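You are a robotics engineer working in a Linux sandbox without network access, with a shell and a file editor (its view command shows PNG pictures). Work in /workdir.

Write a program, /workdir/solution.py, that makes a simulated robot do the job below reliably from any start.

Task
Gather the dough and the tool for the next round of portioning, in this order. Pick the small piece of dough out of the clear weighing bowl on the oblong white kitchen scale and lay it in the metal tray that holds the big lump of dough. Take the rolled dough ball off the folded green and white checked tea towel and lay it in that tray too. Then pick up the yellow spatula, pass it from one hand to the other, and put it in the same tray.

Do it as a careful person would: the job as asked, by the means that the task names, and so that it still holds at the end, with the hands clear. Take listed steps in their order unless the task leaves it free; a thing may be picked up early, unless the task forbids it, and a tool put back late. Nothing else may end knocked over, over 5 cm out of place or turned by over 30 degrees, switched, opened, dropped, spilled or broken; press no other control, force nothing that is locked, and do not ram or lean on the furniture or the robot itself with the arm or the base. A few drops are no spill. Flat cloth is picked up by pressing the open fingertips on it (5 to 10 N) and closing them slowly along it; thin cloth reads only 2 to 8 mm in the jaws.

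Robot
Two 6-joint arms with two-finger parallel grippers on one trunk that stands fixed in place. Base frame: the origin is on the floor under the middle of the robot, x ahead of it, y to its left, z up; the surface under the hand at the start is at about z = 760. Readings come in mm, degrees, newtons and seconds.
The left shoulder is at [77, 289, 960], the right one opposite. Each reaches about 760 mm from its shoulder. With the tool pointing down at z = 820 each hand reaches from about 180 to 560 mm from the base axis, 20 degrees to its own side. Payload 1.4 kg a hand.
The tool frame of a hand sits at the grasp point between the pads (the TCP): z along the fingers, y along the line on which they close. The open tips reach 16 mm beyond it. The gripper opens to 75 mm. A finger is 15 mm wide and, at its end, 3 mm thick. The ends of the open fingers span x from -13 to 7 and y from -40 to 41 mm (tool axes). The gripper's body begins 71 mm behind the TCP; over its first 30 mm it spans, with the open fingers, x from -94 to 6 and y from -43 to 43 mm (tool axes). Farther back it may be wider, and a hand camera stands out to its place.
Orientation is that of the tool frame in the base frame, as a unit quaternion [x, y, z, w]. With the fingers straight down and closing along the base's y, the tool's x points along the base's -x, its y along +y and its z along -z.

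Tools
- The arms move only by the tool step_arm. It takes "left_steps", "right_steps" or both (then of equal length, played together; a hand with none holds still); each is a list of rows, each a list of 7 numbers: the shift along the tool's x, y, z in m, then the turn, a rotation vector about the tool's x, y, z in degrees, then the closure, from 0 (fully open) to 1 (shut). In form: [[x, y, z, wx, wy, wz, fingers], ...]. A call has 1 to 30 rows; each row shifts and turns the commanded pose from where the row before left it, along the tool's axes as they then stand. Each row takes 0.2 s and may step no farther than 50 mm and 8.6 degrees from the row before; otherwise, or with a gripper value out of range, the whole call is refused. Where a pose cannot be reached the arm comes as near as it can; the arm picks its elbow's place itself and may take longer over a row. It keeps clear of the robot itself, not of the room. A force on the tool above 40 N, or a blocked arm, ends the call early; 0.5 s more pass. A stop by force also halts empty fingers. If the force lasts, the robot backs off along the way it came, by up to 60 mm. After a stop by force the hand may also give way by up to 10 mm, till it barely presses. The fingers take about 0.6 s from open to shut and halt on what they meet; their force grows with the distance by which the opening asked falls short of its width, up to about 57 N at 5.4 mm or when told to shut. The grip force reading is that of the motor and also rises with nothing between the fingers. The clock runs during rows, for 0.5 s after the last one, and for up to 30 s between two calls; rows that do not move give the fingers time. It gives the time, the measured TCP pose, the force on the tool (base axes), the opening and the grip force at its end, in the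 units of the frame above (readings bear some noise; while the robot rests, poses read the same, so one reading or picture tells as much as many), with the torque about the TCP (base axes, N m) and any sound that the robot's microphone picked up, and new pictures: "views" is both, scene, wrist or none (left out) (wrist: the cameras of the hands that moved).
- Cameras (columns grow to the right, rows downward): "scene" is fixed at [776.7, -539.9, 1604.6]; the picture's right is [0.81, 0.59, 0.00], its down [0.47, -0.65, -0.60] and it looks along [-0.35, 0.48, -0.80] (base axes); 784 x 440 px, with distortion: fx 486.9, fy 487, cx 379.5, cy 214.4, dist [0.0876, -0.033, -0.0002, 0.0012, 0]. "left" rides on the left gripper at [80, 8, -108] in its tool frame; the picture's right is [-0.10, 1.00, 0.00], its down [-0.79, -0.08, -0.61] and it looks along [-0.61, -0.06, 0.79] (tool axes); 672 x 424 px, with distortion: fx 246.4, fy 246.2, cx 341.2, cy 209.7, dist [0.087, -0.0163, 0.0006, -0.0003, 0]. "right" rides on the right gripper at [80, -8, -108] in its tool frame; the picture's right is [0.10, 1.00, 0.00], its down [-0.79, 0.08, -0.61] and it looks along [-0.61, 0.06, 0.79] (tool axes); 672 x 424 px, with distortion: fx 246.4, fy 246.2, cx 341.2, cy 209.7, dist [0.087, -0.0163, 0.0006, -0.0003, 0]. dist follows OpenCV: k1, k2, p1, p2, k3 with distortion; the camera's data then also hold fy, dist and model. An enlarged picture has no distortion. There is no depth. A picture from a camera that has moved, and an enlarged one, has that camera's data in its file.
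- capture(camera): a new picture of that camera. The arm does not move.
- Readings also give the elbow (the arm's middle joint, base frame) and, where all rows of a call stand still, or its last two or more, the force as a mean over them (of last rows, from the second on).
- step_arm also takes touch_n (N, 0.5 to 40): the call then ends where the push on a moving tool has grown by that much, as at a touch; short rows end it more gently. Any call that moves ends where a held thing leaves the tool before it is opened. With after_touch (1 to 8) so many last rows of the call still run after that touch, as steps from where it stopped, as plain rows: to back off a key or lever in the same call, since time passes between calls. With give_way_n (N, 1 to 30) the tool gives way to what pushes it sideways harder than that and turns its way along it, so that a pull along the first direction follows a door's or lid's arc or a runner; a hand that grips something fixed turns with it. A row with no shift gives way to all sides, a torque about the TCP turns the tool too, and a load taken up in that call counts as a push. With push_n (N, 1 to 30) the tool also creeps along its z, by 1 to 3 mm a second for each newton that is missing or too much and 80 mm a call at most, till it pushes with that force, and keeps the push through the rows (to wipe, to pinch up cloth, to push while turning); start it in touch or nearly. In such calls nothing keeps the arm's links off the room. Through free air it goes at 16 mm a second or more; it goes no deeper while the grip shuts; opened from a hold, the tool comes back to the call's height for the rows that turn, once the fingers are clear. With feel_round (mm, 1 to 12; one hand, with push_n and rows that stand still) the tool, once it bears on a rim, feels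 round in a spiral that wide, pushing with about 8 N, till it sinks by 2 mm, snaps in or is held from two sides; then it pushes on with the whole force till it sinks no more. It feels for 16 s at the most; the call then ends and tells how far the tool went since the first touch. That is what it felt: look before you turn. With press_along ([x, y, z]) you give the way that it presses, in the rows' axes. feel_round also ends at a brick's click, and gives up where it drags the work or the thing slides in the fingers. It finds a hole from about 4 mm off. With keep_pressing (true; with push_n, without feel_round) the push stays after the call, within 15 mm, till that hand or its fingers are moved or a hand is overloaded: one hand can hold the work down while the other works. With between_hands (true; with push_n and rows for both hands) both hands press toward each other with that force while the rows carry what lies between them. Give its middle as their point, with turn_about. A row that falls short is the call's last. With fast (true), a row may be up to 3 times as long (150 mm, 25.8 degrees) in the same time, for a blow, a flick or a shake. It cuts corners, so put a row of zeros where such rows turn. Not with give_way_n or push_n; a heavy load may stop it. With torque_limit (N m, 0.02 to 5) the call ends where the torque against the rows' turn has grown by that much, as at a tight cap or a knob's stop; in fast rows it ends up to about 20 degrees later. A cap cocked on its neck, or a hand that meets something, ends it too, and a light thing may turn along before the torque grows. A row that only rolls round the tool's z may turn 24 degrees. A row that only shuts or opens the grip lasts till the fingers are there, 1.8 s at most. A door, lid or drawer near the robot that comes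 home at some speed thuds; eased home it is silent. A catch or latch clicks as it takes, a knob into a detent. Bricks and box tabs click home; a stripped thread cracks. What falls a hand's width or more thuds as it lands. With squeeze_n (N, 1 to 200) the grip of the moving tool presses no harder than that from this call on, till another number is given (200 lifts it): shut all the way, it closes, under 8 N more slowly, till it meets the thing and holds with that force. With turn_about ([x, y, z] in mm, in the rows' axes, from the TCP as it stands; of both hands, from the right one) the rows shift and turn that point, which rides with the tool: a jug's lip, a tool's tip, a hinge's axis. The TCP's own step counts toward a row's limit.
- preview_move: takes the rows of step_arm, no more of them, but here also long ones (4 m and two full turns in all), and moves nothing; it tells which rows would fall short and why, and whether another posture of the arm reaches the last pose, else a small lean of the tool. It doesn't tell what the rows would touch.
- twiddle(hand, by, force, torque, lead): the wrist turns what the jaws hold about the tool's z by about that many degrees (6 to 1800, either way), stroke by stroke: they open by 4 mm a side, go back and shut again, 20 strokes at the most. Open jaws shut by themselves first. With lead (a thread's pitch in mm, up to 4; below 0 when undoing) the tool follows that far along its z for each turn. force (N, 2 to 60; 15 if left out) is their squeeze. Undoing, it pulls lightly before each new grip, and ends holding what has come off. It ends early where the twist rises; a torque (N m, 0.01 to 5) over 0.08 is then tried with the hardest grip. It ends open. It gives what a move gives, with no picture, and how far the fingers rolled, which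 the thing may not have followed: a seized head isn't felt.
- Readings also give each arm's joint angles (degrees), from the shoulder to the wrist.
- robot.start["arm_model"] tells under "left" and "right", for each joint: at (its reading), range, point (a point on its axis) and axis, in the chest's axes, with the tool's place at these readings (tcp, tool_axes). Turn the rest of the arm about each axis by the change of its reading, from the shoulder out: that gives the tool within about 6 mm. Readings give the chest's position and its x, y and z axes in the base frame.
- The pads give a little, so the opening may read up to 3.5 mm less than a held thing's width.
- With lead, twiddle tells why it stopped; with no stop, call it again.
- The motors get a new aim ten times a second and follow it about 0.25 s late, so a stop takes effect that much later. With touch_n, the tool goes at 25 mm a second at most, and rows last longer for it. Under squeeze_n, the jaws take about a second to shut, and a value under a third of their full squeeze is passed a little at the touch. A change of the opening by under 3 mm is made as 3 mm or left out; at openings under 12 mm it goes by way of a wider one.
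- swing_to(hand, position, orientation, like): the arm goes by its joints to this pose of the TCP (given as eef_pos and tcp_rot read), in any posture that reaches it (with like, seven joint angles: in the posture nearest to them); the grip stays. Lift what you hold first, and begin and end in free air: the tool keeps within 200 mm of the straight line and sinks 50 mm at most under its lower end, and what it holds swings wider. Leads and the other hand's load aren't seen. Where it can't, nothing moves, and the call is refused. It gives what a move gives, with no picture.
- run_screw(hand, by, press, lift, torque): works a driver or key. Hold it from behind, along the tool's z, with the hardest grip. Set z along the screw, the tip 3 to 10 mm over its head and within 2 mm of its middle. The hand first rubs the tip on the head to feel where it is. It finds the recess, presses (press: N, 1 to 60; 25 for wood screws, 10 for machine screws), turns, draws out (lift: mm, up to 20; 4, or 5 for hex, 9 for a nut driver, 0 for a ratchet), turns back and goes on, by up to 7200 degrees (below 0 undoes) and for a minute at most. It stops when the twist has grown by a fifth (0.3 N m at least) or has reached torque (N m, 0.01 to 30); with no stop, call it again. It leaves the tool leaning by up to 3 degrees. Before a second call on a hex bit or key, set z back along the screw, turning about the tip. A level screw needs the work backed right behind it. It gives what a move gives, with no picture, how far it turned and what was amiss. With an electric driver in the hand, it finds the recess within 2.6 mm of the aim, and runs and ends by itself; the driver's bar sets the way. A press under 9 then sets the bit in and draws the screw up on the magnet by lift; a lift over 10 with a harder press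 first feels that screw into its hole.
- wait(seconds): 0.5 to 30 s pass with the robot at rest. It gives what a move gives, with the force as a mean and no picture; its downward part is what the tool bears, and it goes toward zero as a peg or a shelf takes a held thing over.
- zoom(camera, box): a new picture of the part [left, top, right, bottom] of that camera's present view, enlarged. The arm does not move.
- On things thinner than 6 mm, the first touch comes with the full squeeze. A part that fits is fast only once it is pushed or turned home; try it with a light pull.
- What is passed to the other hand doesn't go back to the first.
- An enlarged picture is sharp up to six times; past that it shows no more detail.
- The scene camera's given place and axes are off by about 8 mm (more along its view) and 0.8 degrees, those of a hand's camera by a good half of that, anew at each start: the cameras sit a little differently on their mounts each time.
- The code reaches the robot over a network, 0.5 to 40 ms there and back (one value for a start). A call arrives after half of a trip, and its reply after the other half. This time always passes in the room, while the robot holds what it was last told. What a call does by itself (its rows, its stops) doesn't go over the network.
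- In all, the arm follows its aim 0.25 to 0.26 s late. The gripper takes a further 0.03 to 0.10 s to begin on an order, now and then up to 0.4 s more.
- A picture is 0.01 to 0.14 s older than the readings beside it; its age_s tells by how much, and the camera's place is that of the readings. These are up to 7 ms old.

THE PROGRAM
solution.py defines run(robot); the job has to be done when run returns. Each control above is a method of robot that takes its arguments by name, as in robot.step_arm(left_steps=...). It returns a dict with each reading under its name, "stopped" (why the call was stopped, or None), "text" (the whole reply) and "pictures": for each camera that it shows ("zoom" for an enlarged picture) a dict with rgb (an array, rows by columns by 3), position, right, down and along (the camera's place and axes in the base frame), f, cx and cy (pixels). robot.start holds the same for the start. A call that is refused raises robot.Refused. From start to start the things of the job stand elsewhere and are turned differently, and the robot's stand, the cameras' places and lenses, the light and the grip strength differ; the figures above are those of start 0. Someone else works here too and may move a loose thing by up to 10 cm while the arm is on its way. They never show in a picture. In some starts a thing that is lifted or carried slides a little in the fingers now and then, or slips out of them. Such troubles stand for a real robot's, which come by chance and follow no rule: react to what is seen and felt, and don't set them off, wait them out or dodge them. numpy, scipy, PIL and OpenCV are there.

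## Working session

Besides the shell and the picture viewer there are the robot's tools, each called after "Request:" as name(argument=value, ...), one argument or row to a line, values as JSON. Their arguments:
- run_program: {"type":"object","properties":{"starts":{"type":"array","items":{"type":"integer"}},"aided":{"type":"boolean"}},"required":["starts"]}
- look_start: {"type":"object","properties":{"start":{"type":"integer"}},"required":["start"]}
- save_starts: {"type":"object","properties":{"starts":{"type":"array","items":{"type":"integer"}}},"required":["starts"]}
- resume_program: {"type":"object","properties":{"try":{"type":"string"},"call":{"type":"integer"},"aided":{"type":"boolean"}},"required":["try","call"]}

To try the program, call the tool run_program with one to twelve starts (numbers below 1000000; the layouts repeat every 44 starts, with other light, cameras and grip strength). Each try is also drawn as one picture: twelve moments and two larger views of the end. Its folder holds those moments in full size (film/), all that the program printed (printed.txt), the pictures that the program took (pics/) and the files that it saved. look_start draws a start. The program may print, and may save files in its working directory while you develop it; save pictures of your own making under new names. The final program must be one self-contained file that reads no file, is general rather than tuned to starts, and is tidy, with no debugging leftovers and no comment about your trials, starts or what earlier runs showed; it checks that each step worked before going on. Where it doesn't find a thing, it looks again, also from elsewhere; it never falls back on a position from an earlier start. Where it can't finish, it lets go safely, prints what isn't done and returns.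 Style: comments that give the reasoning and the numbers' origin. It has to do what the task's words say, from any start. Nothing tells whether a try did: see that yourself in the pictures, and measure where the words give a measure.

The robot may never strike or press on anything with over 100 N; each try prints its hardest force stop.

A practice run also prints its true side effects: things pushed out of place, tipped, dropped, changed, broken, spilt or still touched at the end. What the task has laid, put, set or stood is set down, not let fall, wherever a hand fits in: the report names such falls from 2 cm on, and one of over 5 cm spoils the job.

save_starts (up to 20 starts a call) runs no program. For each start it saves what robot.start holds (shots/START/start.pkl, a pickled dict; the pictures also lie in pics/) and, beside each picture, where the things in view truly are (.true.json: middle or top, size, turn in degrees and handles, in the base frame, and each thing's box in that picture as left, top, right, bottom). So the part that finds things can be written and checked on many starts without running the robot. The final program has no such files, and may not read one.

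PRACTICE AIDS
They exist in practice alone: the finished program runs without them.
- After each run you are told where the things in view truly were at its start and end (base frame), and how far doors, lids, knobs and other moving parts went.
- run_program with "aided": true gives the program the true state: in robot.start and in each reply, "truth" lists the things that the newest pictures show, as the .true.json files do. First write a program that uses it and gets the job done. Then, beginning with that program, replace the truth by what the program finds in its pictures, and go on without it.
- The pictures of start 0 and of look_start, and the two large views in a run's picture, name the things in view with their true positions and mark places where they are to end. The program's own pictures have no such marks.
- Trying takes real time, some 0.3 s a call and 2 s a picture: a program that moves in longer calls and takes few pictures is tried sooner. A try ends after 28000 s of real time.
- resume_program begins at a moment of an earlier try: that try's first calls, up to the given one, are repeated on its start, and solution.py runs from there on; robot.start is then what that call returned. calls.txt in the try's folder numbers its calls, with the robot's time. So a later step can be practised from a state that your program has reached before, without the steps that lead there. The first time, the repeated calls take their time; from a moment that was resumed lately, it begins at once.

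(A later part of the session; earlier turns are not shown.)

```bash
cd /workdir; cat src/f_move.py
```

```text
# ---------------------------------------------------------------- moving

def dead_band(q):
    """By how many degrees friction keeps each joint behind its aim: up to 10 mm at the tips.

    Fitted to moves in free air, less 15 %, so that a joint rather stops short than overshoots.
    """
    return 0.85 * ([0.18, 0.17, 0.5, 0.2, 0.3, 0.27]
                   + abs(gravity_torques(q)) * [0, 0.07, 0.01, 0.13, 0, 0])


def between(hand, start, end, t):
    """The joints at the shares t of the way between two postures.

    The TCP goes round the arm's base, out and up at even rates, so it never sags on the way.
    """
    ends = forward_kinematics(hand, np.array([start, end]))[0] - arm_base(hand)
    polar = np.column_stack([atan2(ends[:, 1], ends[:, 0]), np.hypot(*ends.T[:2]), ends[:, 2]])
    azimuth, out, up = (polar[0] + np.outer(t, polar[1] - polar[0])).T
    places = arm_base(hand) + np.column_stack([out * cos(azimuth), out * sin(azimuth), up])
    rots = forward_kinematics(hand, start + np.outer(t, end - start))[1]
    q = inverse_kinematics(hand, (places, rots))
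    # Out of reach the elbow stays bent; its neighbours make up for that, or the tips would dip.
    q += np.outer((LOWEST[2] - 3 - q[:, 2]).clip(0), [0, -0.49, 1, -0.51, 0, 0])
    return q.clip(np.minimum(LOWEST - 3, start), np.maximum(HIGHEST + 3, start))


def steps_along(hand, path):
    """The shifts (m) and turns of step_arm's rows that lead the tool along a path of joints."""
    places, rots = forward_kinematics(hand, path)
    shifts, turns = chained(undone((places[:-1], rots[:-1])), (places[1:], rots[1:]))
    return np.hstack([shifts / 1000, Rotation.from_matrix(turns).as_rotvec(degrees=True)])


def rows_needed(steps, shift, angle):
    """How many rows of at most a shift and an angle each step takes."""
    return (np.linalg.norm(steps.reshape(-1, 2, 3), axis=2) / [shift / 1000, angle]).max(1)


class Arm:
    """One arm, moved by true poses."""

    def __init__(self, robot, calibration, hand):
        self.robot, self.calibration, self.hand = robot, calibration, hand
        self.joints, self.opening = joints_read(robot.start, hand), OPEN
        self.aim, self.closure = self.joints, 0.0      # what was last commanded
        self.lead = np.zeros(6)        # where each joint's aim is meant to be in its dead band
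        self.load = None               # points of what it holds, in the tool frame
        self.stuck_in = []             # poses from which it couldn't go on

    @property
    def pose(self):
        return self.calibration.true_pose(self.hand, self.joints)

    def stuck(self, how):
        self.stuck_in.append(self.pose)
        return Trouble(f"the {self.hand} arm {how}")

    def spare(self, pose):
        return spare_travel(self.calibration.joints_for(self.hand, pose))

    def shifted(self, pose, shift=0.0):
        """The pose shifted, and tilted away from the arm's base as far as the reach requires."""
        x, y, _ = pose[0] - arm_base(self.hand)
        rots = turn(unit(np.array([y, -x, 0])), np.arange(0.0, 30)) @ pose[1]
        spare = self.spare((pose[0] + shift, rots))
        return pose[0] + shift, rots[np.minimum(spare, 0).argmax()]

    def above(self, pose, height):
        """A pose to come down from. Far out it lies a little inward, so that on the way down all
        joints keep turning one way, whatever small corrections are made."""
        stretch = np.interp(self.calibration.joints_for(self.hand, pose)[2], [50, 80], [0.3, 0])
        return self.shifted(pose, height * (Z - stretch * unit((pose[0] - arm_base(self.hand))
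                                                               * [1, 1, 0])))

    def play(self, aims, **options):
        """Command joints one after another, and rest a row, so that the arm has settled.

        Returns False if a row fell short, which ends the call.
        """
        path = [self.aim]
        for aim in (*aims, aims[-1]):  # a row may take 50 mm and 8.6 degrees
            parts = int(rows_needed(steps_along(self.hand, np.array([path[-1], aim])), 45, 8)[0])
            path += list(np.linspace(path[-1], aim, parts + 2)[1:])
        rows = [[*map(float, step), self.closure] for step in steps_along(self.hand, np.array(path))]
        for first in range(0, len(rows), 30):
            reply = self.robot.step_arm(**{self.hand + "_steps": rows[first:first + 30]}, **options)
            self.aim = self.joints = joints_read(reply, self.hand)
            self.opening = reply[self.hand + "_gripper_width"]
            if reply["stopped"]:
                raise self.stuck(f"was {reply['stopped']}")
            if any("out of reach" in key for key in reply):
                return False
        self.aim = self.trued(aims[-1])
        return True

    def trued(self, aim):
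        """The aim, corrected by where the joints have come to rest.

        Rows are relative, so the aim is only known to 1 mm and 0.1 degrees. At full stretch that
        is several degrees of the elbow, much more than the dead band leaves open.
        """
        steps = slopes(lambda q: steps_along(self.hand, np.array([aim, q]))[0], aim)
        doubt = np.linalg.inv(steps) * ([0.001] * 3 + [0.1] * 3)
        cov, band = doubt @ doubt.T, dead_band(aim)
        surprise = self.joints + self.lead * band - aim
        return aim + cov @ np.linalg.solve(cov + np.diag((0.7 * band) ** 2), surprise)

    def aims_to(self, end, pace):
        """Aims that bring the joints to end with the least jerk, since the soft arm rings.

        A joint that turns round only moves once its aim has crossed the dead band, so the aim
        jumps across. It never lies beyond the band, so what the tips meet is pressed lightly.
        """
        way = steps_along(self.hand, between(self.hand, self.joints, end, np.linspace(0, 1, 20)))
        t = np.linspace(0, 1, int(1.9 * rows_needed(way, pace, 2 + pace / 6).sum()) + 4)
        path = between(self.hand, self.joints, end, t ** 3 * (10 - 15 * t + 6 * t * t))
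        leads = [(self.aim - self.joints) / dead_band(self.joints)]
        for change, band in zip(np.diff(path, axis=0), dead_band(path[1:])):
            leads.append((leads[-1].clip(-1, 1) + 20 * change / band).clip(-1, 1))
        self.lead = leads[-1]
        return (path + leads * dead_band(path))[1:]

    def go(self, pose, pace=40.0):
        """Ease to a pose at up to pace mm a row."""
        end = between(self.hand, self.joints, self.calibration.joints_for(self.hand, pose), [1])[0]
        near = np.linalg.norm(self.calibration.true_pose(self.hand, end)[0] - pose[0]) < 8
        if not (near and any(self.play(self.aims_to(end, pace)) for _ in range(3))
                or self.miss(pose) < 8):
            raise self.stuck(f"can't reach {pose[0].round()}")

    def miss(self, pose):
        return np.linalg.norm(self.pose[0] - pose[0])

    def settle(self, pose, within=2.0):
        """Creep to a pose. Friction lets the arm stop some mm off, so try up to three times."""
        for _ in range(3):
            self.go(pose, pace=8)
            if self.miss(pose) < within:
                break
        if self.miss(pose) > 10:
            raise self.stuck(f"is held up {self.miss(pose):.0f} mm short")

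    def set_fingers(self, opening, **options):
        """Open or close to a width, and return the width at which the fingers stop."""
        self.closure = float(1 - min(opening, OPEN) / OPEN)
        self.play([self.aim] * 3, **options)
        return self.opening

    def presses(self):
        """Whether the fingers press on anything at all.

        The grip force reads 0.08 N (rms) while they are slack, and about 0.3 N on dough.
        """
        forces = (self.robot.wait(seconds=0.5)[self.hand + "_grasp_force"] for _ in range(8))
        return any(total > 8 * 0.16 ** 2 for total in itertools.accumulate(f * f for f in forces))

    def open(self, opening=OPEN):
        self.load = None
        self.set_fingers(opening)


# ---------------------------------------------------------------- keeping clear

HAND = np.vstack(hand_parts(0.0))
SPREAD = np.zeros_like(HAND)           # how each point moves for a mm of opening
SPREAD[:2 * len(finger(0, 1)), 1] = np.repeat([0.5, -0.5], len(finger(0, 1)))
# The room that each point needs: the tips come close to the surface, while 2 degrees of doubt
# and the rims' own few mm make it a centimetre for the body.
NEEDS = np.interp(np.linalg.norm(HAND - TIP * Z, axis=1), [8, 30, 70], [1.0, 4.0, 10.0])


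class Tray:
    """A tray's lie, and where there is dough in it (on a grid that moves with the tray)."""
    CELLS = np.column_stack(combinations(*[np.arange(-128.0, 129, 2)] * 2, [0.0]))

    def __init__(self, lie, views):
        self.lie, self.filled = lie, np.zeros(len(self.CELLS), bool)
        self.take_stock(views)

    def cells(self):
        return placed(level_pose(self.lie, TRAY_FLOOR + DOUGH_MIDDLE), self.CELLS)

    def take_stock(self, views):
        """Dough hides the floor behind it, so it counts where most views agree on it."""
        shown = np.array([view.shows(self.cells()) for view in views])
        dough = np.array([view.sample(view.dough, self.cells()) for view in views]) * shown
        self.filled = np.where(shown.any(0), dough.sum(0) > 0.6 * shown.sum(0), self.filled)

    def stocked(self, point):
        """Whether there was dough at a point when stock was last taken."""
        return (np.linalg.norm((self.cells()[self.filled] - point)[:, :2], axis=1) < 6).any()

    def holds(self, points):
        return TRAY.share(*own_plane(self.lie, points)) < 0.97


class Room:
    """A map of how high things stand. The hands come from above, so nothing else is needed."""
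    CORNER, CELL, SHAPE = np.array([-100.0, -900.0]), 2.0, (560, 900)
    REACHES = (0, 2, 4, 6, 10, 14, 18)         # the distances at which gap() feels sideways

    def __init__(self):
        self.trays, self.checks = [], np.zeros((0, 3))
        self.bowl = self.scale = None  # the bowl's lie, and the one it has in its place on the scale
        self.redraw()

    def index(self, points):
        x, y = np.moveaxis(np.rint((points[..., :2] - self.CORNER) / self.CELL).astype(int), -1, 0)
        return x.clip(0, self.SHAPE[0] - 1) * self.SHAPE[1] + y.clip(0, self.SHAPE[1] - 1)

    def widened(self, heights, reach):
        disc = cv2.getStructuringElement(cv2.MORPH_ELLIPSE, (2 * int(reach / self.CELL) + 1,) * 2)
        return cv2.dilate(heights.reshape(self.SHAPE), disc).ravel()

    def redraw(self):
        grid = self.CORNER + self.CELL * np.column_stack(combinations(*map(np.arange, self.SHAPE)))
        heights = np.full(len(grid), TABLE, np.float32)

        def stand(where, level):
            np.maximum(heights, np.where(where, level, 0), out=heights)

        def near(points, reach):
            marked = np.zeros(len(grid), np.uint8)
            marked[self.index(points)] = 1
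            return self.widened(marked, reach) > 0

        stand(off_beam(np.pad(grid, ((0, 0), (0, 1)))) < 4, BEAM_TOP)
        stand(near(self.checks, 30), TOWEL)
        for tray in self.trays:
            share = TRAY.share(*own_plane(tray.lie, grid))
            stand(share < 1.04, np.where(share < 0.89, TRAY_FLOOR, TRAY.level))
            stand(near(tray.cells()[tray.filled], 4), TRAY_FLOOR + 40)
        if self.bowl is not None:
            # The bowl's floor is flat to 0.62 of the rim and curves up from there. The scale
            # lies crosswise under it, and its keys stand out on one side or the other.
            share = BOWL.share(*own_plane(self.bowl, grid))
            stand(share < 1.02, BOWL_FLOOR + np.interp(share, [0.62, 0.72, 0.8, 1], [0, 4, 15, 63]))
            x, y = own_plane(self.scale, grid)
            stand((abs(x) < 82) & (abs(y) < 140), SCALE)
        self.heights = [self.widened(heights, reach) for reach in self.REACHES]
        self.spaces = self.CELL * ndimage.distance_transform_edt(
            heights.reshape(self.SHAPE) <= TRAY_FLOOR).ravel()

    def level(self, points):
        return self.heights[0][self.index(points)]

    def space(self, points):
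        """How far the bare table or tray floor extends round points."""
        return self.spaces[self.index(points)]

    def gap(self, points):
        """The points' distance from the things; below 0, how deep they are in them."""
        index, z = self.index(points), points[..., 2].astype(np.float32)
        gap = z - self.heights[0][index]
        for reach, heights in zip(self.REACHES[1:], self.heights[1:]):
            gap = np.minimum(gap, np.hypot(np.float32(reach), (z - heights[index]).clip(0)))
        return gap

    def crowding(self, arm, poses, opening):
        """By how much an arm's hand at each pose lacks the room that it needs.

        The robot refuses to bring a hand within 8 mm of the beam or about 60 of a shoulder's axis,
        and goes by the readings.
        """
        points = HAND + np.multiply.outer(opening, SPREAD)
        lack = NEEDS - self.gap(placed(poses, points))
        if poses[0][..., 0].min() < BEAM_FRONT + 200:
            read = placed(forward_kinematics(arm.hand, arm.calibration.joints_for(arm.hand, poses)),
                          points)
            off_shoulder = np.linalg.norm((abs(read) - arm_base("left"))[..., :2], axis=-1)
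            lack = np.max([lack, 11 - off_beam(read), 70 - off_shoulder], 0)
        return lack.max(-1).clip(0)


def cheapest(costs, surcharge):
    """The index and value of the least cost + surcharge(indices); the latter is slow and >= 0."""
    order = np.argsort(costs)[:np.isfinite(costs).sum()]
    best = (None, np.inf)
    for first in range(0, len(order), 200):
        batch = order[first:first + 200]
        if costs[batch[0]] >= best[1]:
            break
        totals = costs[batch] + surcharge(batch)
        if totals.min() < best[1]:
            best = (batch[totals.argmin()], totals.min())
    return best


def picked(poses, index):
    return poses[0][index], poses[1][index]


def strain(arm, poses, least=0.0):
    """A cost for poses: none in mid range, some near a joint's limit, endless beyond.

    Those within 20 degrees of one in which the arm has got stuck cost more, so a retry differs.
    """
    spare = arm.spare(poses)
    stuck = sum((np.linalg.norm(poses[0] - place, axis=-1) < 130)
                & ((poses[1] * rot).sum((-1, -2)) > 1 + 2 * cos(20)) for place, rot in arm.stuck_in)
    return np.where(spare < least, np.inf, (1 - spare / 15).clip(0) * 1.5 + 4 * stuck)


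def steepness(axes):
    """By how many degrees axes are off the level."""
    return np.degrees(np.arcsin(abs(axes[..., 2]).clip(0, 1)))


def travel(arm, room, goal):
    """Go to a pose: up as far as needed, across, and down. A load is carried low and slowly."""
    points = np.vstack([HAND + arm.opening * SPREAD] + [arm.load] * (arm.load is not None))
    start, ways = arm.pose, []
    for level in np.arange(min(start[0][2], goal[0][2]), TABLE + 290, 15):
        ends = [arm.shifted(pose, max(level - pose[0][2], 0) * Z) for pose in (start, goal)]
        joints = between(arm.hand, *(arm.calibration.joints_for(arm.hand, end) for end in ends),
                         np.linspace(0, 1, 40))
        gap = room.gap(placed(arm.calibration.true_pose(arm.hand, joints), points)).min()
        ways.append((gap, ends))
        if gap >= 18:
            break
    up, over = max(ways, key=lambda way: way[0], default=(0, (start, goal)))[1]
    pace = 45 if arm.load is None else 30
    if up[0][2] > start[0][2] + 1:
        arm.go(up, pace / 2)
    arm.go(over, pace)
    if over[0][2] > goal[0][2] + 1:
        arm.go(goal, pace / 2)
```

```bash
cd /workdir; cat src/g_plan.py src/h_bench.py
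```

```text
# ---------------------------------------------------------------- planning grips and places
# Costs are in mm of missing room, or what is judged to be as bad as that.

def plan_look(arm, own_view, points, level, tilts, lean=0.0, rolls=(0, -60, 60)):
    """The pose at a level from which a hand's camera sees points best: many, near, from above.

    The hand stays on this side of the points, since tall packets stand behind the things.
    """
    farthest = np.median(np.linalg.norm((points - arm_base(arm.hand))[:, :2], axis=1))
    azimuth, out, tilt, roll = combinations(
        np.arange(-75, 76, 5), np.arange(200, max(farthest, 260), 20), tilts, rolls)
    places = arm_base(arm.hand) * [1, 1, 0] + np.column_stack(
        [out * cos(azimuth), out * sin(azimuth), level + 0 * out])
    poses = places, pointing(arm.hand, places, tilt, lean, roll)
    cameras = chained(poses, arm.calibration.mounted(arm.hand))
    away = points - cameras[0][:, None]
    shown = own_view.shows(placed(own_view.pose, away @ cameras[1]))
    shown &= ~behind_beam(cameras[0], points)
    # The errors of an unrolled hand are known best, so a roll has to gain a third.
    worth = (shown * -away[..., 2] / (away ** 2).sum(-1)).sum(1) / (1 + abs(roll) / 180)
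    allowed = (arm.spare(poses) > 3) & ((places[:, 0] > 240) | (abs(places[:, 1]) > 480))
    return picked(poses, np.where(allowed, worth, -1).argmax())


PAD = np.array([-0.5, 0.0, 9.0])       # where dough sits best: its middle 7 mm in from the tips
DOUGH_RELEASE = 46.0                   # it bulges round the fingers' edges, and would catch on them
TIP_CORNERS = np.array([[-4.0, 0, TIP], [6.5, 0, TIP]])
STILL = np.zeros(3), np.eye(3)


def plan_dough_grip(arm, room, middle, radius, focus, motion=STILL):
    """The best pose and opening for taking a bit of dough, as (cost, pose, opening).

    Far out the fingers have to tilt to reach, and then the palm comes near the bowl's rim.
    With a motion, the cost is what it would be once the dough and all round it have so moved.
    """
    heading, tilt, bank = combinations(np.arange(-120, 121, 5), np.arange(-36, 67, 3),
                                       np.arange(-20, 21, 5))
    x, y, _ = motion[1].T @ (placed(motion, middle[None])[0] - arm_base(arm.hand))
    rots = turn(Z, atan2(y, x) + heading) @ turn(X, bank) @ turn(Y, -tilt) @ DOWN
    closing = rots[:, :, 1]
    # Lengthwise or askew, a piece needs more opening and may twist out. Leave 7 mm a side.
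    extra = 2 * (np.hypot(radius, closing @ focus) - radius)
    opening = 2 * radius + extra + 14
    # The tips must stay off the floor, or they drag: at most 8.5 mm under the middle, 6.5 on
    # cloth. Tilted tips reach lower, so the dough then sits less deep, towards their corner.
    sunk = ((6.5 if room.level(middle) == TOWEL else 8.5) - (opening / 2 + 2.6) * abs(closing[:, 2])
            + (rots[:, 2] @ (TIP_CORNERS - TIP_CORNERS[1]).T).min(1))
    inward = (PAD - TIP_CORNERS[1]) / 7
    depth = (sunk / (rots[:, 2] @ inward).clip(0.1)).clip(None, 7)
    poses = middle - rotated(rots, TIP_CORNERS[1] + np.outer(depth, inward)), rots
    costs = (strain(arm, chained(motion, poses)) + 0.02 * abs(tilt) + 0.05 * abs(bank)
             + 0.004 * abs(heading) + 0.3 * extra + 0.3 * (7 - depth) ** 2)
    # The last look, from 28 mm higher, should show all of it.
    cameras = chained(poses, arm.calibration.mounted(arm.hand))[0] + 28 * Z
    costs += 5 * behind_beam(cameras, middle + radius * CIRCLE[::3]).any(1)
    best, cost = cheapest(costs, lambda i: room.crowding(arm, picked(poses, i), opening[i]))
    return (cost, None, None) if best is None else (cost, picked(poses, best), opening[best])


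RIM_OPENING = 50.0
RIM_GRIP = np.array([-6.0, 0.0, -1.0])         # the middle of a finger's width, 17 mm from its tip


def motion_between(lie, goal):
    return chained(level_pose(goal, 0), undone(level_pose(lie, 0)))


def drawn_in(arm, room, yaw):
    """The bowl's lie 30 mm nearer to an arm. It still stands firm: the plate's radius is 53."""
    return np.r_[room.scale[:2] + 30 * unit(arm_base(arm.hand)[:2] - room.scale[:2]), yaw]


def plan_bowl_turn(arm, room, *dough):
    """The lie of the bowl, drawn in and turned, that makes dough easiest to take: (cost, lie)."""
    best = np.inf, None
    for angle in sorted(range(-105, 106, 15), key=abs):
        lie, cost = drawn_in(arm, room, room.scale[2] + angle), 0.04 * abs(angle)
        if cost < best[0]:
            cost += plan_dough_grip(arm, room, *dough, motion_between(room.bowl, lie))[0]
        best = min(best, (cost, lie), key=lambda plan: plan[0])
    return best


def plan_stroke(arm, room, goal):
    """How to slide the bowl by its rim as far as one grip allows on the way to a lie.

    It is turned while drawn in, where more of the rim is within reach. Returns the tool's pose
    in the bowl's frame, the move of the tool that lifts it off the rim, and the lies to go through.
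    """
    corners = [drawn_in(arm, room, lie[2]) for lie in (room.bowl, goal)]
    way = [room.bowl]
    for corner in corners * int(abs(goal[2] - room.bowl[2]) > 20) + [goal]:
        parts = int(np.ceil(np.linalg.norm(corner - way[-1]) / 16))
        way += list(np.linspace(way[-1], corner, parts + 1)[1:])
    # The fingers straddle the wall, which leans out by 24 degrees at the sides and 31 at the ends.
    # They come and go along its slope: along themselves they would meet the rim where it curves.
    which, flip, tilt = combinations(np.arange(0, len(BOWL.points), 2), [-90, 90],
                                     np.arange(-35, 11, 5))
    rim = np.column_stack([BOWL.points[which], np.full(len(which), BOWL.level)])
    walls = turn(Z, BOWL.normals[which])
    walls = walls @ turn(Y, atan2((walls[:, :, 0] * rim).sum(1), 205))
    rots = walls @ turn(Z, flip) @ turn(Y, tilt) @ DOWN
    grips, rises = (rim - rots @ RIM_GRIP, rots), 45 * rotated(inverse(rots), walls[:, :, 2])
    poses = [chained(level_pose(lie, 0), grips) for lie in way]
    strains = np.array([np.maximum(strain(arm, pose), strain(arm, chained(pose, (rises, STILL[1]))))
                        for pose in poses])
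    covered = np.minimum(np.linalg.norm(np.diff(way, axis=0), axis=1).cumsum(), 200)
    costs = (np.maximum.accumulate(strains)[1:] + 0.04 * abs(tilt + 15)
             + 0.2 * (200 - covered[:, None]))
    best, _ = cheapest(costs.min(0), lambda i: room.crowding(arm, picked(poses[0], i), RIM_OPENING))
    if best is None:
        raise Trouble("the bowl's rim is out of reach")
    return picked(grips, best), (rises[best], STILL[1]), way[1:costs[:, best].argmin() + 2]


def plan_dough_place(arm, room, tray, held_at, keep_free):
    """The best pose for laying down dough, held at a point of the tool, as (cost, pose)."""
    spots = placed(level_pose(tray.lie, TRAY_FLOOR + DOUGH_MIDDLE + 3.5), np.column_stack(
        combinations(*[np.arange(-100.0, 101, 10)] * 2, [0.0])))
    space = room.space(spots)
    if keep_free is not None:
        space = np.minimum(space, np.linalg.norm(spots[:, None] - keep_free, axis=2).min(1))
    which, tilt, roll = combinations(np.flatnonzero(space > 16), np.arange(0, 61, 5),
                                     np.arange(-60, 61, 30))
    if not len(which):
        return np.inf, None
    rots = pointing(arm.hand, spots[which], tilt, 0.0, roll)
    poses = spots[which] - rots @ held_at, rots
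    costs = (strain(arm, poses) + 0.03 * tilt + 0.1 * steepness(rots[:, :, 1])
             + 0.2 * (40 - space[which]).clip(0) + 0.003 * np.linalg.norm(
                 poses[0] - arm.pose[0], axis=1))
    best, cost = cheapest(costs, lambda i: room.crowding(arm, picked(poses, i), DOUGH_RELEASE))
    return cost, None if best is None else picked(poses, best)


# The handle is free from -16 to 64. One hand takes it by the blade, which is about the centre
# of mass, the other by the ring. Both close on its sides, one from each face of the spatula.
BY_BLADE, BY_RING = 0.0, 48.0
WIDE_PARTS = SPATULA[abs(SPATULA[:, 1]) > 7]
CLAMP = np.vstack([points[points[:, 2] > -30] for points in (finger(12, 1), finger(12, -1))])
HANDLE_OPENING, STANDOFF = 36.0, 55.0
TIP_MIDDLE = np.array([1.0, 0.0, TIP])
OVER = turn(X, 180.0)


def backed(poses, distance):
    return poses[0] - distance * poses[1][..., 2], poses[1]


def handle_grips(along, yaw, tilt, lean, depth):
    """Tool poses in the spatula's frame: from above, with the tips depth past the handle's middle."""
    rots = turn(X, lean) @ turn(Z, yaw) @ turn(Y, tilt) @ DOWN
    # A tip is 10 mm wide; tilted or leant, its lowest corner is what counts.
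    rise = 5 * abs(sin(tilt)) + 9 * abs(sin(lean)) - depth
    return np.column_stack([along + 0 * rise, 0 * rise, rise]) - rots @ TIP_MIDDLE, rots


def leeway(grips, points):
    """How far the fingers, shut on the handle in each of some grips, stay from points."""
    return cKDTree(points).query(placed(grips, CLAMP))[0].min(-1)


def plan_spatula_grip(arm, room, lying, along, yaw):
    """The best grip for taking the spatula up, as (cost, tool pose in the spatula's frame)."""
    tilt, lean = combinations(np.arange(-30, 51, 5), np.arange(-15, 16, 5))
    grips = handle_grips(along, yaw + 0 * tilt, tilt, lean, 3.5)
    poses = chained(lying, grips)
    costs = (strain(arm, poses) + 0.05 * abs(tilt) + 0.4 * abs(lean)
             + 0.5 * (7 - leeway(grips, WIDE_PARTS)).clip(0))
    # The tips are meant to touch, so judge the room from a little higher.
    best, cost = cheapest(costs, lambda i: room.crowding(
        arm, (poses[0][i] + 3 * Z, poses[1][i]), HANDLE_OPENING))
    return cost, None if best is None else picked(grips, best)


def plan_spatula_press(arm, room, lying):
    """The best way to put the shut fingertips on the spatula, as (cost, tool pose in its frame)."""
    along, across, yaw, tilt = combinations(np.arange(-75.0, 80, 15), [-10, 0, 10],
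                                            np.arange(0, 360, 15), np.arange(-20, 41, 10))
    rots = turn(Z, yaw) @ turn(Y, tilt) @ DOWN
    presses = np.column_stack([along, across, 0 * along]) - rots @ TIP_MIDDLE, rots
    poses = chained(lying, presses)
    edge = np.where(along < -25, 20, 6) - abs(across)  # the blade is the easiest to hit
    costs = strain(arm, poses) + 0.05 * abs(tilt) + np.where(edge > 0, 0.2 * (20 - edge), np.inf)
    best, cost = cheapest(costs, lambda i: room.crowding(arm, picked(poses, i), 0.0))
    return cost, None if best is None else picked(presses, best)


def spatula_beds(room, tray):
    """The poses in which the spatula fits on the tray's bare floor, and their costs."""
    x, y, yaw = combinations(*[np.arange(-104.0, 105, 13)] * 2, np.arange(0, 360, 15))
    beds = chained(level_pose(tray.lie, TRAY_FLOOR + 3.5),
                   (np.column_stack([x, y, 0 * x]), turn(Z, yaw)))
    outline = placed(beds, SPATULA[SPATULA[:, 2] < -3])
    inside = tray.holds(outline.reshape(-1, 3)).reshape(outline.shape[:2])
    space = (inside * room.space(outline)).min(1)
    return picked(beds, space > 3), 0.3 * (20 - space[space > 3]).clip(0)


def plan_spatula_place(arm, room, beds, grip):
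    """The best pose of the hand for laying the spatula down, as (cost, pose).

    Held from below, it is laid face down. Far out the hand has to lean, and sets the blade
    down on an edge, which leaves it 10 mm to tip at the most.
    """
    if not len(beds[1]):
        return np.inf, None
    which, roll = combinations(np.arange(len(beds[1])), np.arange(-30, 31, 10))
    lying = chained(picked(beds[0], which), (np.zeros(3), turn(X, roll + 180 * (grip[1][2, 2] > 0))))
    tips = np.column_stack(combinations([-4, 6.5], [-13, 13], [TIP]))
    blade = np.column_stack(combinations([-50], [-20, 20], [-2.5, 2.5]))
    lowest = placed(lying, np.vstack([placed(grip, tips), blade]))[..., 2].min(1)
    poses = chained((lying[0] + np.outer(TRAY_FLOOR - lowest, Z), lying[1]), grip)
    costs = strain(arm, poses) + beds[1][which] + 0.12 * abs(roll)
    best, cost = cheapest(costs, lambda i: room.crowding(arm, (poses[0][i] + 3 * Z, poses[1][i]), 20.0))
    return cost, None if best is None else picked(poses, best)


def taking_grips(giving):
    """Grips from the other face, with the tips 5 mm past the handle, as (cost, grip).

    One camera tells the distance to 5 mm only, so the fingers keep as far as they can from the
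    blade, the ring and, with 4 mm more, the giving fingers.
    """
    face = np.zeros(3), OVER if giving[1][2, 2] < 0 else np.eye(3)
    along = np.arange(-8.0, 60, 2)
    for yaw, tilt in itertools.product([0, 180], range(-20, 41, 10)):
        grips = chained(face, handle_grips(along, yaw + 0 * along, tilt + 0 * along, 0 * along, 8.5))
        free = np.minimum(leeway(grips, WIDE_PARTS), leeway(grips, placed(giving, CLAMP)) - 4)
        grip = picked(grips, free.argmax())
        # The camera sees 90 mm of the spatula on its own side of the fingers, 170 mm beyond.
        blind = grip[0][0] > 20 and grip[1][0, 0] < 0
        if free.max() > 8:
            yield 0.02 * abs(tilt) + 0.4 * max(15 - free.max(), 0) + blind, grip


def plan_meeting(giver, taker, room, giving, taking):
    """Where the hands meet, face to face in front of the robot: (cost, the spatula's pose)."""
    x, y, z, swing, dip, spin = combinations(
        np.arange(300, 501, 50), np.arange(-120, 121, 60), [100, 135, 170],
        *[np.arange(-40, 41, 20)] * 2, np.arange(0, 360, 30))
    rots = turn(Z, swing) @ turn(X, dip - 90 * SIDE[giver.hand]) @ turn(Z, spin)
    meetings = np.column_stack([x, y, TABLE + z]), rots @ OVER if giving[1][2, 2] > 0 else rots
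    costs = 0.02 * (z - 100) + 0.01 * (abs(swing) + abs(dip)) + 0.005 * (abs(y) + abs(x - 350))
    stops = [(arm, backed(grip, back)) for arm, grip in ((giver, giving), (taker, taking))
             for back in (0, STANDOFF)]
    for arm, grip in stops:
        left = np.isfinite(costs)
        if left.any():
            costs[left] += strain(arm, chained(picked(meetings, left), grip), least=4)

    def crowding(i):                   # with 25 mm to spare below, since the hands swing in
        lower = meetings[0][i] - 25 * Z, meetings[1][i]
        return (10 - room.gap(placed(lower, SPATULA)).min(1)).clip(0) + sum(
            room.crowding(arm, chained(lower, grip), OPEN) for arm, grip in stops)

    best, cost = cheapest(costs, crowding)
    return cost, None if best is None else picked(meetings, best)


def plan_pass(room, beds, givings):
    """The best of some (cost, giver, taker, giving grip), with all that follows from it.

    Returns the giver, its grip, the taker's grip and the spatula's pose where they meet.
    """
    options = [(cost + more, giver, taker, giving, taking) for cost, giver, taker, giving in givings
               if giving is not None for more, taking in taking_grips(giving)]
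    least, best = np.inf, None
    for cost, giver, taker, giving, taking in sorted(options, key=lambda option: option[0]):
        if cost + 2 < least:           # no meeting is free, so don't hunt for gains under 2
            cost += plan_spatula_place(taker, room, beds, taking)[0]
        if cost + 2 < least:
            more, meeting = plan_meeting(giver, taker, room, giving, taking)
            if cost + more < least:
                least, best = cost + more, (giver, giving, taking, meeting)
    if least > 30:
        raise Trouble("the hands can't both pass the spatula on and reach the tray with it")
    return best


# ---------------------------------------------------------------- getting to know the table

# Level, tilts, lean and roll of the looks that calibrate a hand. They differ in every wrist joint,
# and keep the tips 60 mm above the bowl, the tallest thing within reach.
STANCES = [(TABLE + 210, (0, 10), 0, [0]), (TABLE + 180, (20, 30), 15, [45]),
           (TABLE + 180, (10, 20, 30), -15, [-45]), (TABLE + 240, (20, 30, 40), 0, [0]),
           (TABLE + 180, (0, 10, 20), 0, [80]), (TABLE + 180, (0, 10, 20), 0, [-80])]


class Bench:
    """The arms, the cameras and what is known about the table."""

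    def __init__(self, robot):
        self.calibration = Calibration(robot.start)
        self.arms = {hand: Arm(robot, self.calibration, hand) for hand in SIDE}
        self.eyes = Eyes(robot, self.calibration, self.arms)
        self.room, self.tray = Room(), None
        self.first = {name: self.eyes.take(name, picture)
                      for name, picture in robot.start["pictures"].items()}
        self.views = []                # those of the survey

    def other(self, arm):
        return self.arms[OTHER[arm.hand]]

    @staticmethod
    def parking(arm):
        """Out to the side and up: clear of the other arm's way and of the scene camera's view."""
        place = arm_base(arm.hand) + [163, 163 * SIDE[arm.hand], 60]
        return place, pointing(arm.hand, place)

    def parked(self, arm):
        return arm.miss(self.parking(arm)) < 40

    def park(self, *arms):
        for arm in arms:
            if not self.parked(arm):
                travel(arm, self.room, self.parking(arm))
                if arm.load is None and arm.closure:
                    arm.open()

    def move(self, arm, pose):
        self.park(self.other(arm))
        travel(arm, self.room, pose)

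    def withdraw(self):
        """After a mishap, draw the empty hands out of whatever they are near."""
        for arm in self.arms.values():
            if arm.load is None and not self.parked(arm):
                arm.open(max(arm.opening, HANDLE_OPENING))
                arm.go(backed(arm.pose, 25), pace=10)
                self.park(arm)

    def overview(self):
        self.park(*self.arms.values())
        return self.eyes.look("scene")

    def look_at(self, arm, place, radius, height=165, veil=None):
        """A view from above of a place, and as far as possible of a circle round it."""
        points = place + np.vstack([radius * CIRCLE, 30 * CIRCLE, 15 * CIRCLE])
        self.move(arm, plan_look(arm, self.first[arm.hand], points, TABLE + height, range(0, 51, 10)))
        return self.eyes.look(arm.hand, veil)

    def look_round(self, near=None):
        """Views from one place after another, for as long as they are asked for."""
        yield self.overview()
        sweep = [(arm, arm_base(arm.hand) * [1, 1, 0] + [out * cos(a), out * sin(a), TABLE])
                 for arm in self.arms.values() for out in (330, 560) for a in (-60, -20, 20, 60)]
        if near is not None:
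            sweep.sort(key=lambda stop: np.linalg.norm(stop[1] - near))
            sweep = [(sweep[0][0], near)] + sweep[:5]
        for arm, place in sweep:
            yield self.look_at(arm, place, 130)

    def calibrate(self):
        """Let each hand look at the landmarks until its errors are known."""
        self.park(*self.arms.values())
        self.views.append(self.eyes.take("scene"))
        self.eyes.learn(self.views[0])
        if len(self.calibration.marks) < 5:
            raise Trouble("the scene camera shows neither the towel nor the dough balls")
        # Balls that merge in the scene's picture are worth a look too. The hand that is nearer
        # goes first, and finds more landmarks for the other.
        dough = [spot.at(TRAY_FLOOR) for spot in self.views[0].spots if spot.kind == "dough"]
        for hand in sorted(SIDE, key=lambda hand: -SIDE[hand] * self.calibration.marks[:, 1].mean()):
            arm, views, fresh = self.arms[hand], [], [self.first[hand]]
            for stance in STANCES:
                sights = np.vstack([self.calibration.marks, *dough])
                self.move(arm, plan_look(arm, self.first[hand], sights, *stance))
                fresh.append(self.eyes.take(hand))
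                if not views and len(fresh) < 4:
                    continue
                if not views:
                    self.eyes.find_fingertips(fresh)
                for view in sorted(fresh, key=lambda v: -sum(spot.whole for spot in v.spots)):
                    self.eyes.learn(view)
                views, fresh = views + fresh, []
                if sum(len(view.paired) >= 5 for view in views) >= 3:
                    break
            if self.calibration.doubt(hand) > 2.5:
                raise Trouble(f"the {hand} hand's camera recognises nothing on the table")
            self.views += views
        self.eyes.refreshed(self.views)

    def search(self, what, find):
        """What find(views) makes of the survey's views, with more of them if it needs more."""
        more = self.look_round()
        while (found := find(self.views)) is None:
            self.views.append(next(more, None))
            if self.views[-1] is None:
                raise Trouble(f"{what} is nowhere to be seen")
        return found

    def survey(self):
        self.calibrate()
        self.tray = self.search("the tray with the lump of dough", find_work_tray)
        self.room.trays = [self.tray]
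        marks, kinds = self.calibration.marks, np.array(self.calibration.kinds)
        balls = marks[(kinds == "dough") & (marks[:, 2] < TOWEL + 5) & ~self.tray.holds(marks)]
        if len(balls) > 3:
            self.room.trays += filter(None, [find_tray(self.views, np.median(balls, 0))])
        self.room.checks = marks[kinds == "check"]
        self.room.redraw()

    def loose_dough(self, view):
        """The bits of dough within reach that are no part of a tray's stock, as (blob, middle)."""
        for blob in view.spots:
            if blob.kind != "dough":
                continue
            middle, bowl = blob.at(BOWL_FLOOR + DOUGH_MIDDLE), self.room.bowl
            reach = min(np.linalg.norm((middle - arm_base(hand))[:2]) for hand in SIDE)
            if bowl is None or BOWL.share(*own_plane(bowl, middle)) > 0.8:
                middle = blob.at((TOWEL if on_towel(blob) else TRAY_FLOOR) + DOUGH_MIDDLE)
            # A ball's radius is 13 mm, a piece's 11 to 16, and the bowl's rim may hide half of it.
            if reach < 740 and 7 < blob.size(middle[2]) < 23 and not any(
                    tray.stocked(middle) for tray in self.room.trays):
                yield blob, middle

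    def bowl_round(self, view, place):
        """The lie of a bowl round a place, and its rim's score if it stands clear of the trays."""
        lie, score = BOWL.fit([view], place, 85)
        return lie, score * all(TRAY.share(*own_plane(tray.lie, lie)) > 1.3
                                for tray in self.room.trays)

    def find_bowl(self, views):
        """The bowl's lie, and the place of the piece that lies alone in it."""
        for view in views:
            found = []
            for blob, middle in self.loose_dough(view):
                place = blob.at(BOWL_FLOOR + DOUGH_MIDDLE)
                if (steepness(unit(place - view.pose[0])) > 20 and not on_towel(blob)
                        and not in_company(blob) and not self.tray.holds(middle)):
                    found.append((*self.bowl_round(view, place), place))
            lie, score, place = max(found, key=lambda f: f[1], default=(None, 0, None))
            if score > 0.3:            # the clear rim scores from 0.33 to 0.73
                return lie, place
        return None

    def find_ball(self, views):
        return next((middle for view in views for blob, middle in self.loose_dough(view)
                     if on_towel(blob)), None)

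    def tray_has_moved(self, views):
        """Check the work tray's lie, and follow it if its rim shows clearly better elsewhere."""
        stayed = TRAY.fit(views, self.tray.lie, 4)[1]
        lie, score = TRAY.follow(views, self.tray.lie, 110)
        if score < max(0.35, 1.5 * stayed):
            return False
        self.tray.lie = lie
        self.room.redraw()
        return True


def find_tray(views, inside):
    """The tray round a point. A true rim scores over 0.5, chance edges under 0.4."""
    for view in views:
        lie, score = TRAY.fit([view], inside, 125)
        if score > 0.42:
            return Tray(lie, views)
    return None


def find_work_tray(views):
    """The tray round the lump, the only dough that covers a disc of 20 mm radius in all views."""
    x, y = np.meshgrid(np.arange(50.0, 900, 3), np.arange(-800.0, 800, 3))
    points = np.stack([x, y, 0 * x + TRAY_FLOOR + 15], -1)
    shown = np.array([view.shows(points) for view in views])
    dough = np.array([view.sample(ndimage.binary_closing(view.dough, iterations=2), points)
                      for view in views]) * shown
    radii = 3 * ndimage.distance_transform_edt((dough.sum(0) > 0.75 * shown.sum(0))
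                                               & (shown.sum(0) >= 2))
    return find_tray(views, points[radii == radii.max()][0]) if radii.max() > 20 else None
```

```bash
cd /workdir; sed -n 1,330p src/i_job.py
```

```text
# ---------------------------------------------------------------- the steps of the job

ATTEMPTS = 8


class Thing:
    """Something to be laid in the work tray. Subclasses say how it is seen, gripped and laid."""

    def __init__(self, bench, name):
        self.bench, self.room, self.name = bench, bench.room, name
        self.arm = None                # the arm that last gripped it
        self.lost = False              # whether it has to be looked for

    @property
    def held(self):
        return self.arm is not None and self.arm.load is not None

    @property
    def done(self):
        return self.arm is not None and not self.held and not self.lost and self.in_tray()

    def deliver(self):
        """Do the step, and after a mishap take it up again from wherever the thing now is."""
        for attempt in range(ATTEMPTS):
            try:
                if attempt:
                    self.bench.withdraw()
                if self.held:
                    self.check_grip()
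                else:
                    self.pick_up()
                self.lay_down()
                if self.done:
                    return
                print(f"{self.name}: it doesn't lie in the tray")
            except Trouble as trouble:
                print(f"{self.name}: {trouble}")
        if self.held:
            self.put_aside()
        if not self.done:              # it may have slipped into a part of the tray out of reach
            raise Trouble(f"{self.name} didn't get into the tray in {ATTEMPTS} attempts")

    def check_grip(self):
        if not self.follow_grip():
            self.note_release()
            self.arm.load, self.lost = None, True
            raise Trouble(f"it isn't in the {self.arm.hand} hand any more")

    def find(self):
        """Look where it was, and then from elsewhere."""
        self.lost = True
        for view in self.bench.look_round(self.place):
            if self.spot(view, anywhere=True):
                self.lost = False
                return
        raise Trouble("it is nowhere to be seen")

    def veil(self):
        """Points round it, if it has to be seen through the bowl."""
        return None

    def approach(self, arm, aim, opening):
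        """Come to 28 mm over the pose aim(), the nearest from which the fingers hide nothing.

        Each look on the way down makes the aim better, and the bowl's rim spoils some.
        """
        first = self.place
        self.bench.move(arm, arm.above(aim(), 110))
        arm.open(opening)
        for height in (65, 28, 28):
            self.spot(self.bench.eyes.take(arm.hand, veil=self.veil()))
            if np.linalg.norm(self.place - first) > 20:
                raise Trouble("it has been moved")
            if arm.miss(arm.above(aim(), height)) > 6:
                arm.go(arm.above(aim(), height), pace=12)

    def place_in(self, tray):
        """The hand's pose for laying it down in a tray."""
        cost, pose = self.plan_place(tray)
        if cost > 25:
            raise Trouble("there is no free place for it within reach")
        return pose

    def put_in_tray(self):
        """Carry it over the tray, see that the tray is still there, and lay it down."""
        bench, arm = self.bench, self.arm
        for _ in range(3):
            bench.move(arm, arm.above(self.place_in(bench.tray), 40))
            if not bench.tray_has_moved([bench.eyes.look("scene")]):
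                break
        self.check_grip()
        self.set_down(self.place_in(bench.tray))

    def put_aside(self):
        """On giving up: lay it on a tray's worth of bare table in front of the robot."""
        pose = self.place_in(Tray(np.array([300.0, 150 * SIDE[self.arm.hand], 0]), []))
        self.bench.move(self.arm, self.arm.above(pose, 40))
        self.set_down(pose)

    def set_down(self, pose):
        """Lower it, open just enough, and draw the fingers out along themselves before they rise."""
        arm = self.arm
        arm.settle(pose, within=3)
        self.note_release()
        arm.open(self.RELEASE)
        arm.go(backed(arm.pose, 25), pace=10)
        arm.go(arm.shifted(arm.pose, 45 * Z), pace=20)
        arm.open()


class Bowl:
    """The weighing bowl. It is slid nearer if the piece is out of reach, and back afterwards."""

    def __init__(self, bench, lie):
        self.bench, self.room = bench, bench.room
        self.touched = False           # till then, wherever it stands is its place
        self.note(lie)

    @property
    def arm(self):
        return self.bench.arms["left" if self.room.scale[1] > 0 else "right"]

    def note(self, lie):
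        self.room.bowl = lie
        self.room.scale = self.room.scale if self.touched else lie
        self.room.redraw()

    def holds(self, point):
        return point[2] > SCALE + 5 and BOWL.share(*own_plane(self.room.bowl, point)) < 0.9

    def is_at(self, lie, shift=12, angle=15):
        off = self.room.bowl - lie
        return np.hypot(*off[:2]) < shift and abs(off[2]) < angle

    def inspect(self):
        """Find its rim again, if need be with a hand: from high up, lest small errors distort it."""
        bench, guess = self.bench, self.room.bowl
        lie, score = BOWL.follow([bench.overview()], guess, 100)
        if score < 0.35:
            view = bench.look_at(self.arm, np.r_[guess[:2], BOWL.level], 110, 290)
            lie, score = BOWL.follow([view], guess, 100)
        if score > 0.35:
            self.note(lie)

    def watch(self):
        """The hand's pose in the frame of the bowl, which the pinch has turned a little."""
        lie, score = BOWL.follow([self.bench.eyes.look("scene")], self.room.bowl, 30)
        if score > 0.3 and self.is_at(lie, 35, 20):
            self.note(lie)
        return chained(undone(level_pose(self.room.bowl, 0)), self.arm.pose)

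    def stroke(self, goal):
        """Pinch the wall and slide it toward a lie. 25 N are plenty for its 2 N of friction."""
        arm = self.arm
        grip, rise, way = plan_stroke(arm, self.room, goal)
        pose = chained(level_pose(self.room.bowl, 0), grip)
        self.bench.move(arm, chained(pose, rise))
        arm.open(RIM_OPENING)
        try:
            arm.settle(pose, within=4)
            if arm.set_fingers(0, squeeze_n=25) < 1.5:         # the wall reads 3 mm or more
                return
            for lies in (way, way[-1:]):
                grip = self.watch()
                for lie in lies:
                    pose = chained(level_pose(lie, 0), grip)
                    if arm.spare(pose) < -3:
                        return
                    arm.go(pose, pace=10)
                    self.room.bowl = lie
        finally:
            arm.open(RIM_OPENING)
            arm.go(arm.shifted(chained(arm.pose, rise)), pace=15)
            self.room.redraw()

    def slide(self, goal):
        self.touched = True
        for _ in range(5):
            self.stroke(goal)
            self.inspect()
            if self.is_at(goal):
                return
        raise Trouble("the bowl doesn't follow the hand")

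    def put_back(self):
        if self.touched:
            self.inspect()
            if not self.is_at(self.room.scale, 20, 18):
                self.slide(self.room.scale)


class Dough(Thing):
    """A piece or a ball of dough."""
    RELEASE = DOUGH_RELEASE

    def __init__(self, bench, name, place, bowl):
        super().__init__(bench, name)
        self.place, self.bowl, self.mark = place, bowl, None
        self.origin = place            # where it was last picked up
        self.radius, self.focus = 13.0, np.zeros(3)
        self.rivals = []               # other dough that it must not be mistaken for
        self.keep_free = None          # points of the tray that are kept for something else
        self.held_at, self.dented_to = None, OPEN      # where it sits in the tool, and how wide

    def spot(self, view, anywhere=False):
        """Take in a view of it, if it shows near where it was, or near the way that it has come."""
        calibration = self.bench.calibration
        way = np.linspace(self.place, self.origin, 20 if anywhere else 1)
        found = [(np.linalg.norm(middle - way, axis=1).min(), blob, middle)
                 for blob, middle in self.bench.loose_dough(view)
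                 if all(blob.miss(rival.place) > 15 for rival in self.rivals)]
        distance, blob, middle = min(found, key=lambda f: f[0], default=(np.inf, None, None))
        if distance > (300 if anywhere else 130):
            return False
        if view.camera == "scene" or not self.shows_whole(blob):       # good for a rough place
            if self.mark is None or blob.miss(self.place) > 20:
                self.place = middle
            return True
        if self.mark is not None and blob not in view.paired.values():
            calibration.sight(view, {self.mark: blob})
        if blob not in view.paired.values():
            self.unmark()
            calibration.sight(view, {calibration.add_mark(blob, middle[2], 2.5): blob})
        self.mark = next(mark for mark, spot in view.paired.items() if spot is blob)
        self.place = calibration.marks[self.mark].copy()
        return True

    def veil(self):
        return self.place + block(*[(-23, 23)] * 3) if self.bowl.holds(self.place) else None

    def shows_whole(self, blob):
        """Whether nothing cuts a blob of it, as far as is known; a grip spoils its round shape."""
        away = self.place - blob.view.pose[0]
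        across = np.linalg.norm(np.cross(self.focus, unit(away)))
        size = np.sqrt(self.radius * np.hypot(self.radius, across)) / np.linalg.norm(away)
        whole = blob.whole if self.arm is None else not blob.cut
        return whole and (self.mark is None or 0.86 < blob.radius / size < 1.16)

    def unmark(self):
        if self.mark is not None:
            self.bench.calibration.forget(self.mark)
        self.mark = None

    def best_plan(self):
        """The cost of the whole step with the better arm, that arm, its grip and its opening."""
        plans = []
        for arm in self.bench.arms.values():
            cost, pose, opening = plan_dough_grip(arm, self.room, self.place, self.radius, self.focus)
            cost += plan_dough_place(arm, self.room, self.bench.tray, PAD, self.keep_free)[0]
            plans.append((cost, arm, pose, opening))
        return min(plans, key=lambda plan: plan[0])

    def inspect(self):
        """Look at it for its place and shape, from high enough to see over the bowl's rim."""
        arm = self.best_plan()[1]
        self.unmark()
        for height in (250, 290, 200):
            view = self.bench.look_at(arm, self.place, 70, height, self.veil())
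            if self.spot(view) and self.mark in view.paired:
                self.radius, self.focus = view.paired[self.mark].spheroid(self.place[2])
                return
        self.lost = True
        raise Trouble("it doesn't show where it was")

    def bring_near(self):
        """Slide the bowl, if that makes the grip clearly easier."""
        arm, before, shape = self.bowl.arm, self.room.bowl, (self.place, self.radius, self.focus)
        direct = plan_dough_grip(arm, self.room, *shape)[0]
        if direct > 4.5 and (plan := plan_bowl_turn(arm, self.room, *shape))[0] + 2 < direct:
            self.unmark()
            self.bowl.slide(plan[1])
            self.place = placed(motion_between(before, self.room.bowl), self.place[None])[0]
            self.inspect()

    def chord(self, direction):
        """Its thickness through the middle."""
        along = (direction @ self.focus) ** 2 / (self.radius ** 2 + self.focus @ self.focus)
        return 2 * self.radius / np.sqrt(1 - along)

    def pick_up(self):
        if self.lost:
            self.find()
        if self.bowl.holds(self.place):
            self.bowl.inspect()
        self.inspect()
        if self.bowl.holds(self.place):
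            self.bring_near()
            self.bowl.touched = True
        cost, arm, pose, opening = self.best_plan()
        if cost > 30:
            raise Trouble("no hand can get at it")
        offset = pose[0] - self.place
        self.approach(arm, lambda: (self.place + offset, pose[1]), opening)
        arm.settle(arm.shifted((self.place + offset, pose[1])))
        self.held_at = (self.place - arm.pose[0]) @ arm.pose[1] * [1, 0, 1]
        self.unmark()
        self.close_on(arm, self.chord(pose[1][:, 1]))
        self.origin, self.arm, arm.load = self.place, arm, self.held_at + block(*[(-14, 14)] * 3)
        seen, gripped_at = self.follow_grip(), self.held_at        # the beam may be in the way
        arm.go(arm.above(arm.pose, 45), pace=10)
        self.check_grip()
        if seen and np.linalg.norm(self.held_at - gripped_at) > 4:     # it would slide on, and fall
            arm.set_fingers(0, squeeze_n=1)

    def close_on(self, arm, chord):
        """Grip it by width, since even the least squeeze there is, 1 N, slowly flattens it.

        The fingers close in steps, as a quick move dents it deeper than they end up. They aim for
        a dent of 4.5 mm, allowing for a piece held askew to turn and get narrower, and past any
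        earlier dent. The squeeze is the last resort: under 12 mm a step opens the fingers first.
        """
        last = max(min(1.5 * self.radius + 0.25 * chord - 4.5, self.dented_to - 3.5), 13)
        for width in np.arange(last, chord + 4, 4.5)[::-1]:
            arm.set_fingers(width, squeeze_n=200)
        while not arm.presses():
            if arm.opening < 16:
                arm.set_fingers(0, squeeze_n=1)
                return
            arm.set_fingers(arm.opening - 3.5)
        self.dented_to = arm.opening
        arm.closure = 1 - arm.opening / OPEN   # or what is left of the way is later made as 3 mm

    def follow_grip(self):
        """Whether the hand's camera shows it between the fingertips; notes where it has slid to."""
        self.place = placed(self.arm.pose, self.held_at[None])[0]
        view = self.bench.eyes.take(self.arm.hand, veil=self.veil())
        view.pose = self.bench.calibration.mounted(self.arm.hand)
        # Only a disc little larger than itself is looked at, since other dough may lie behind it.
```

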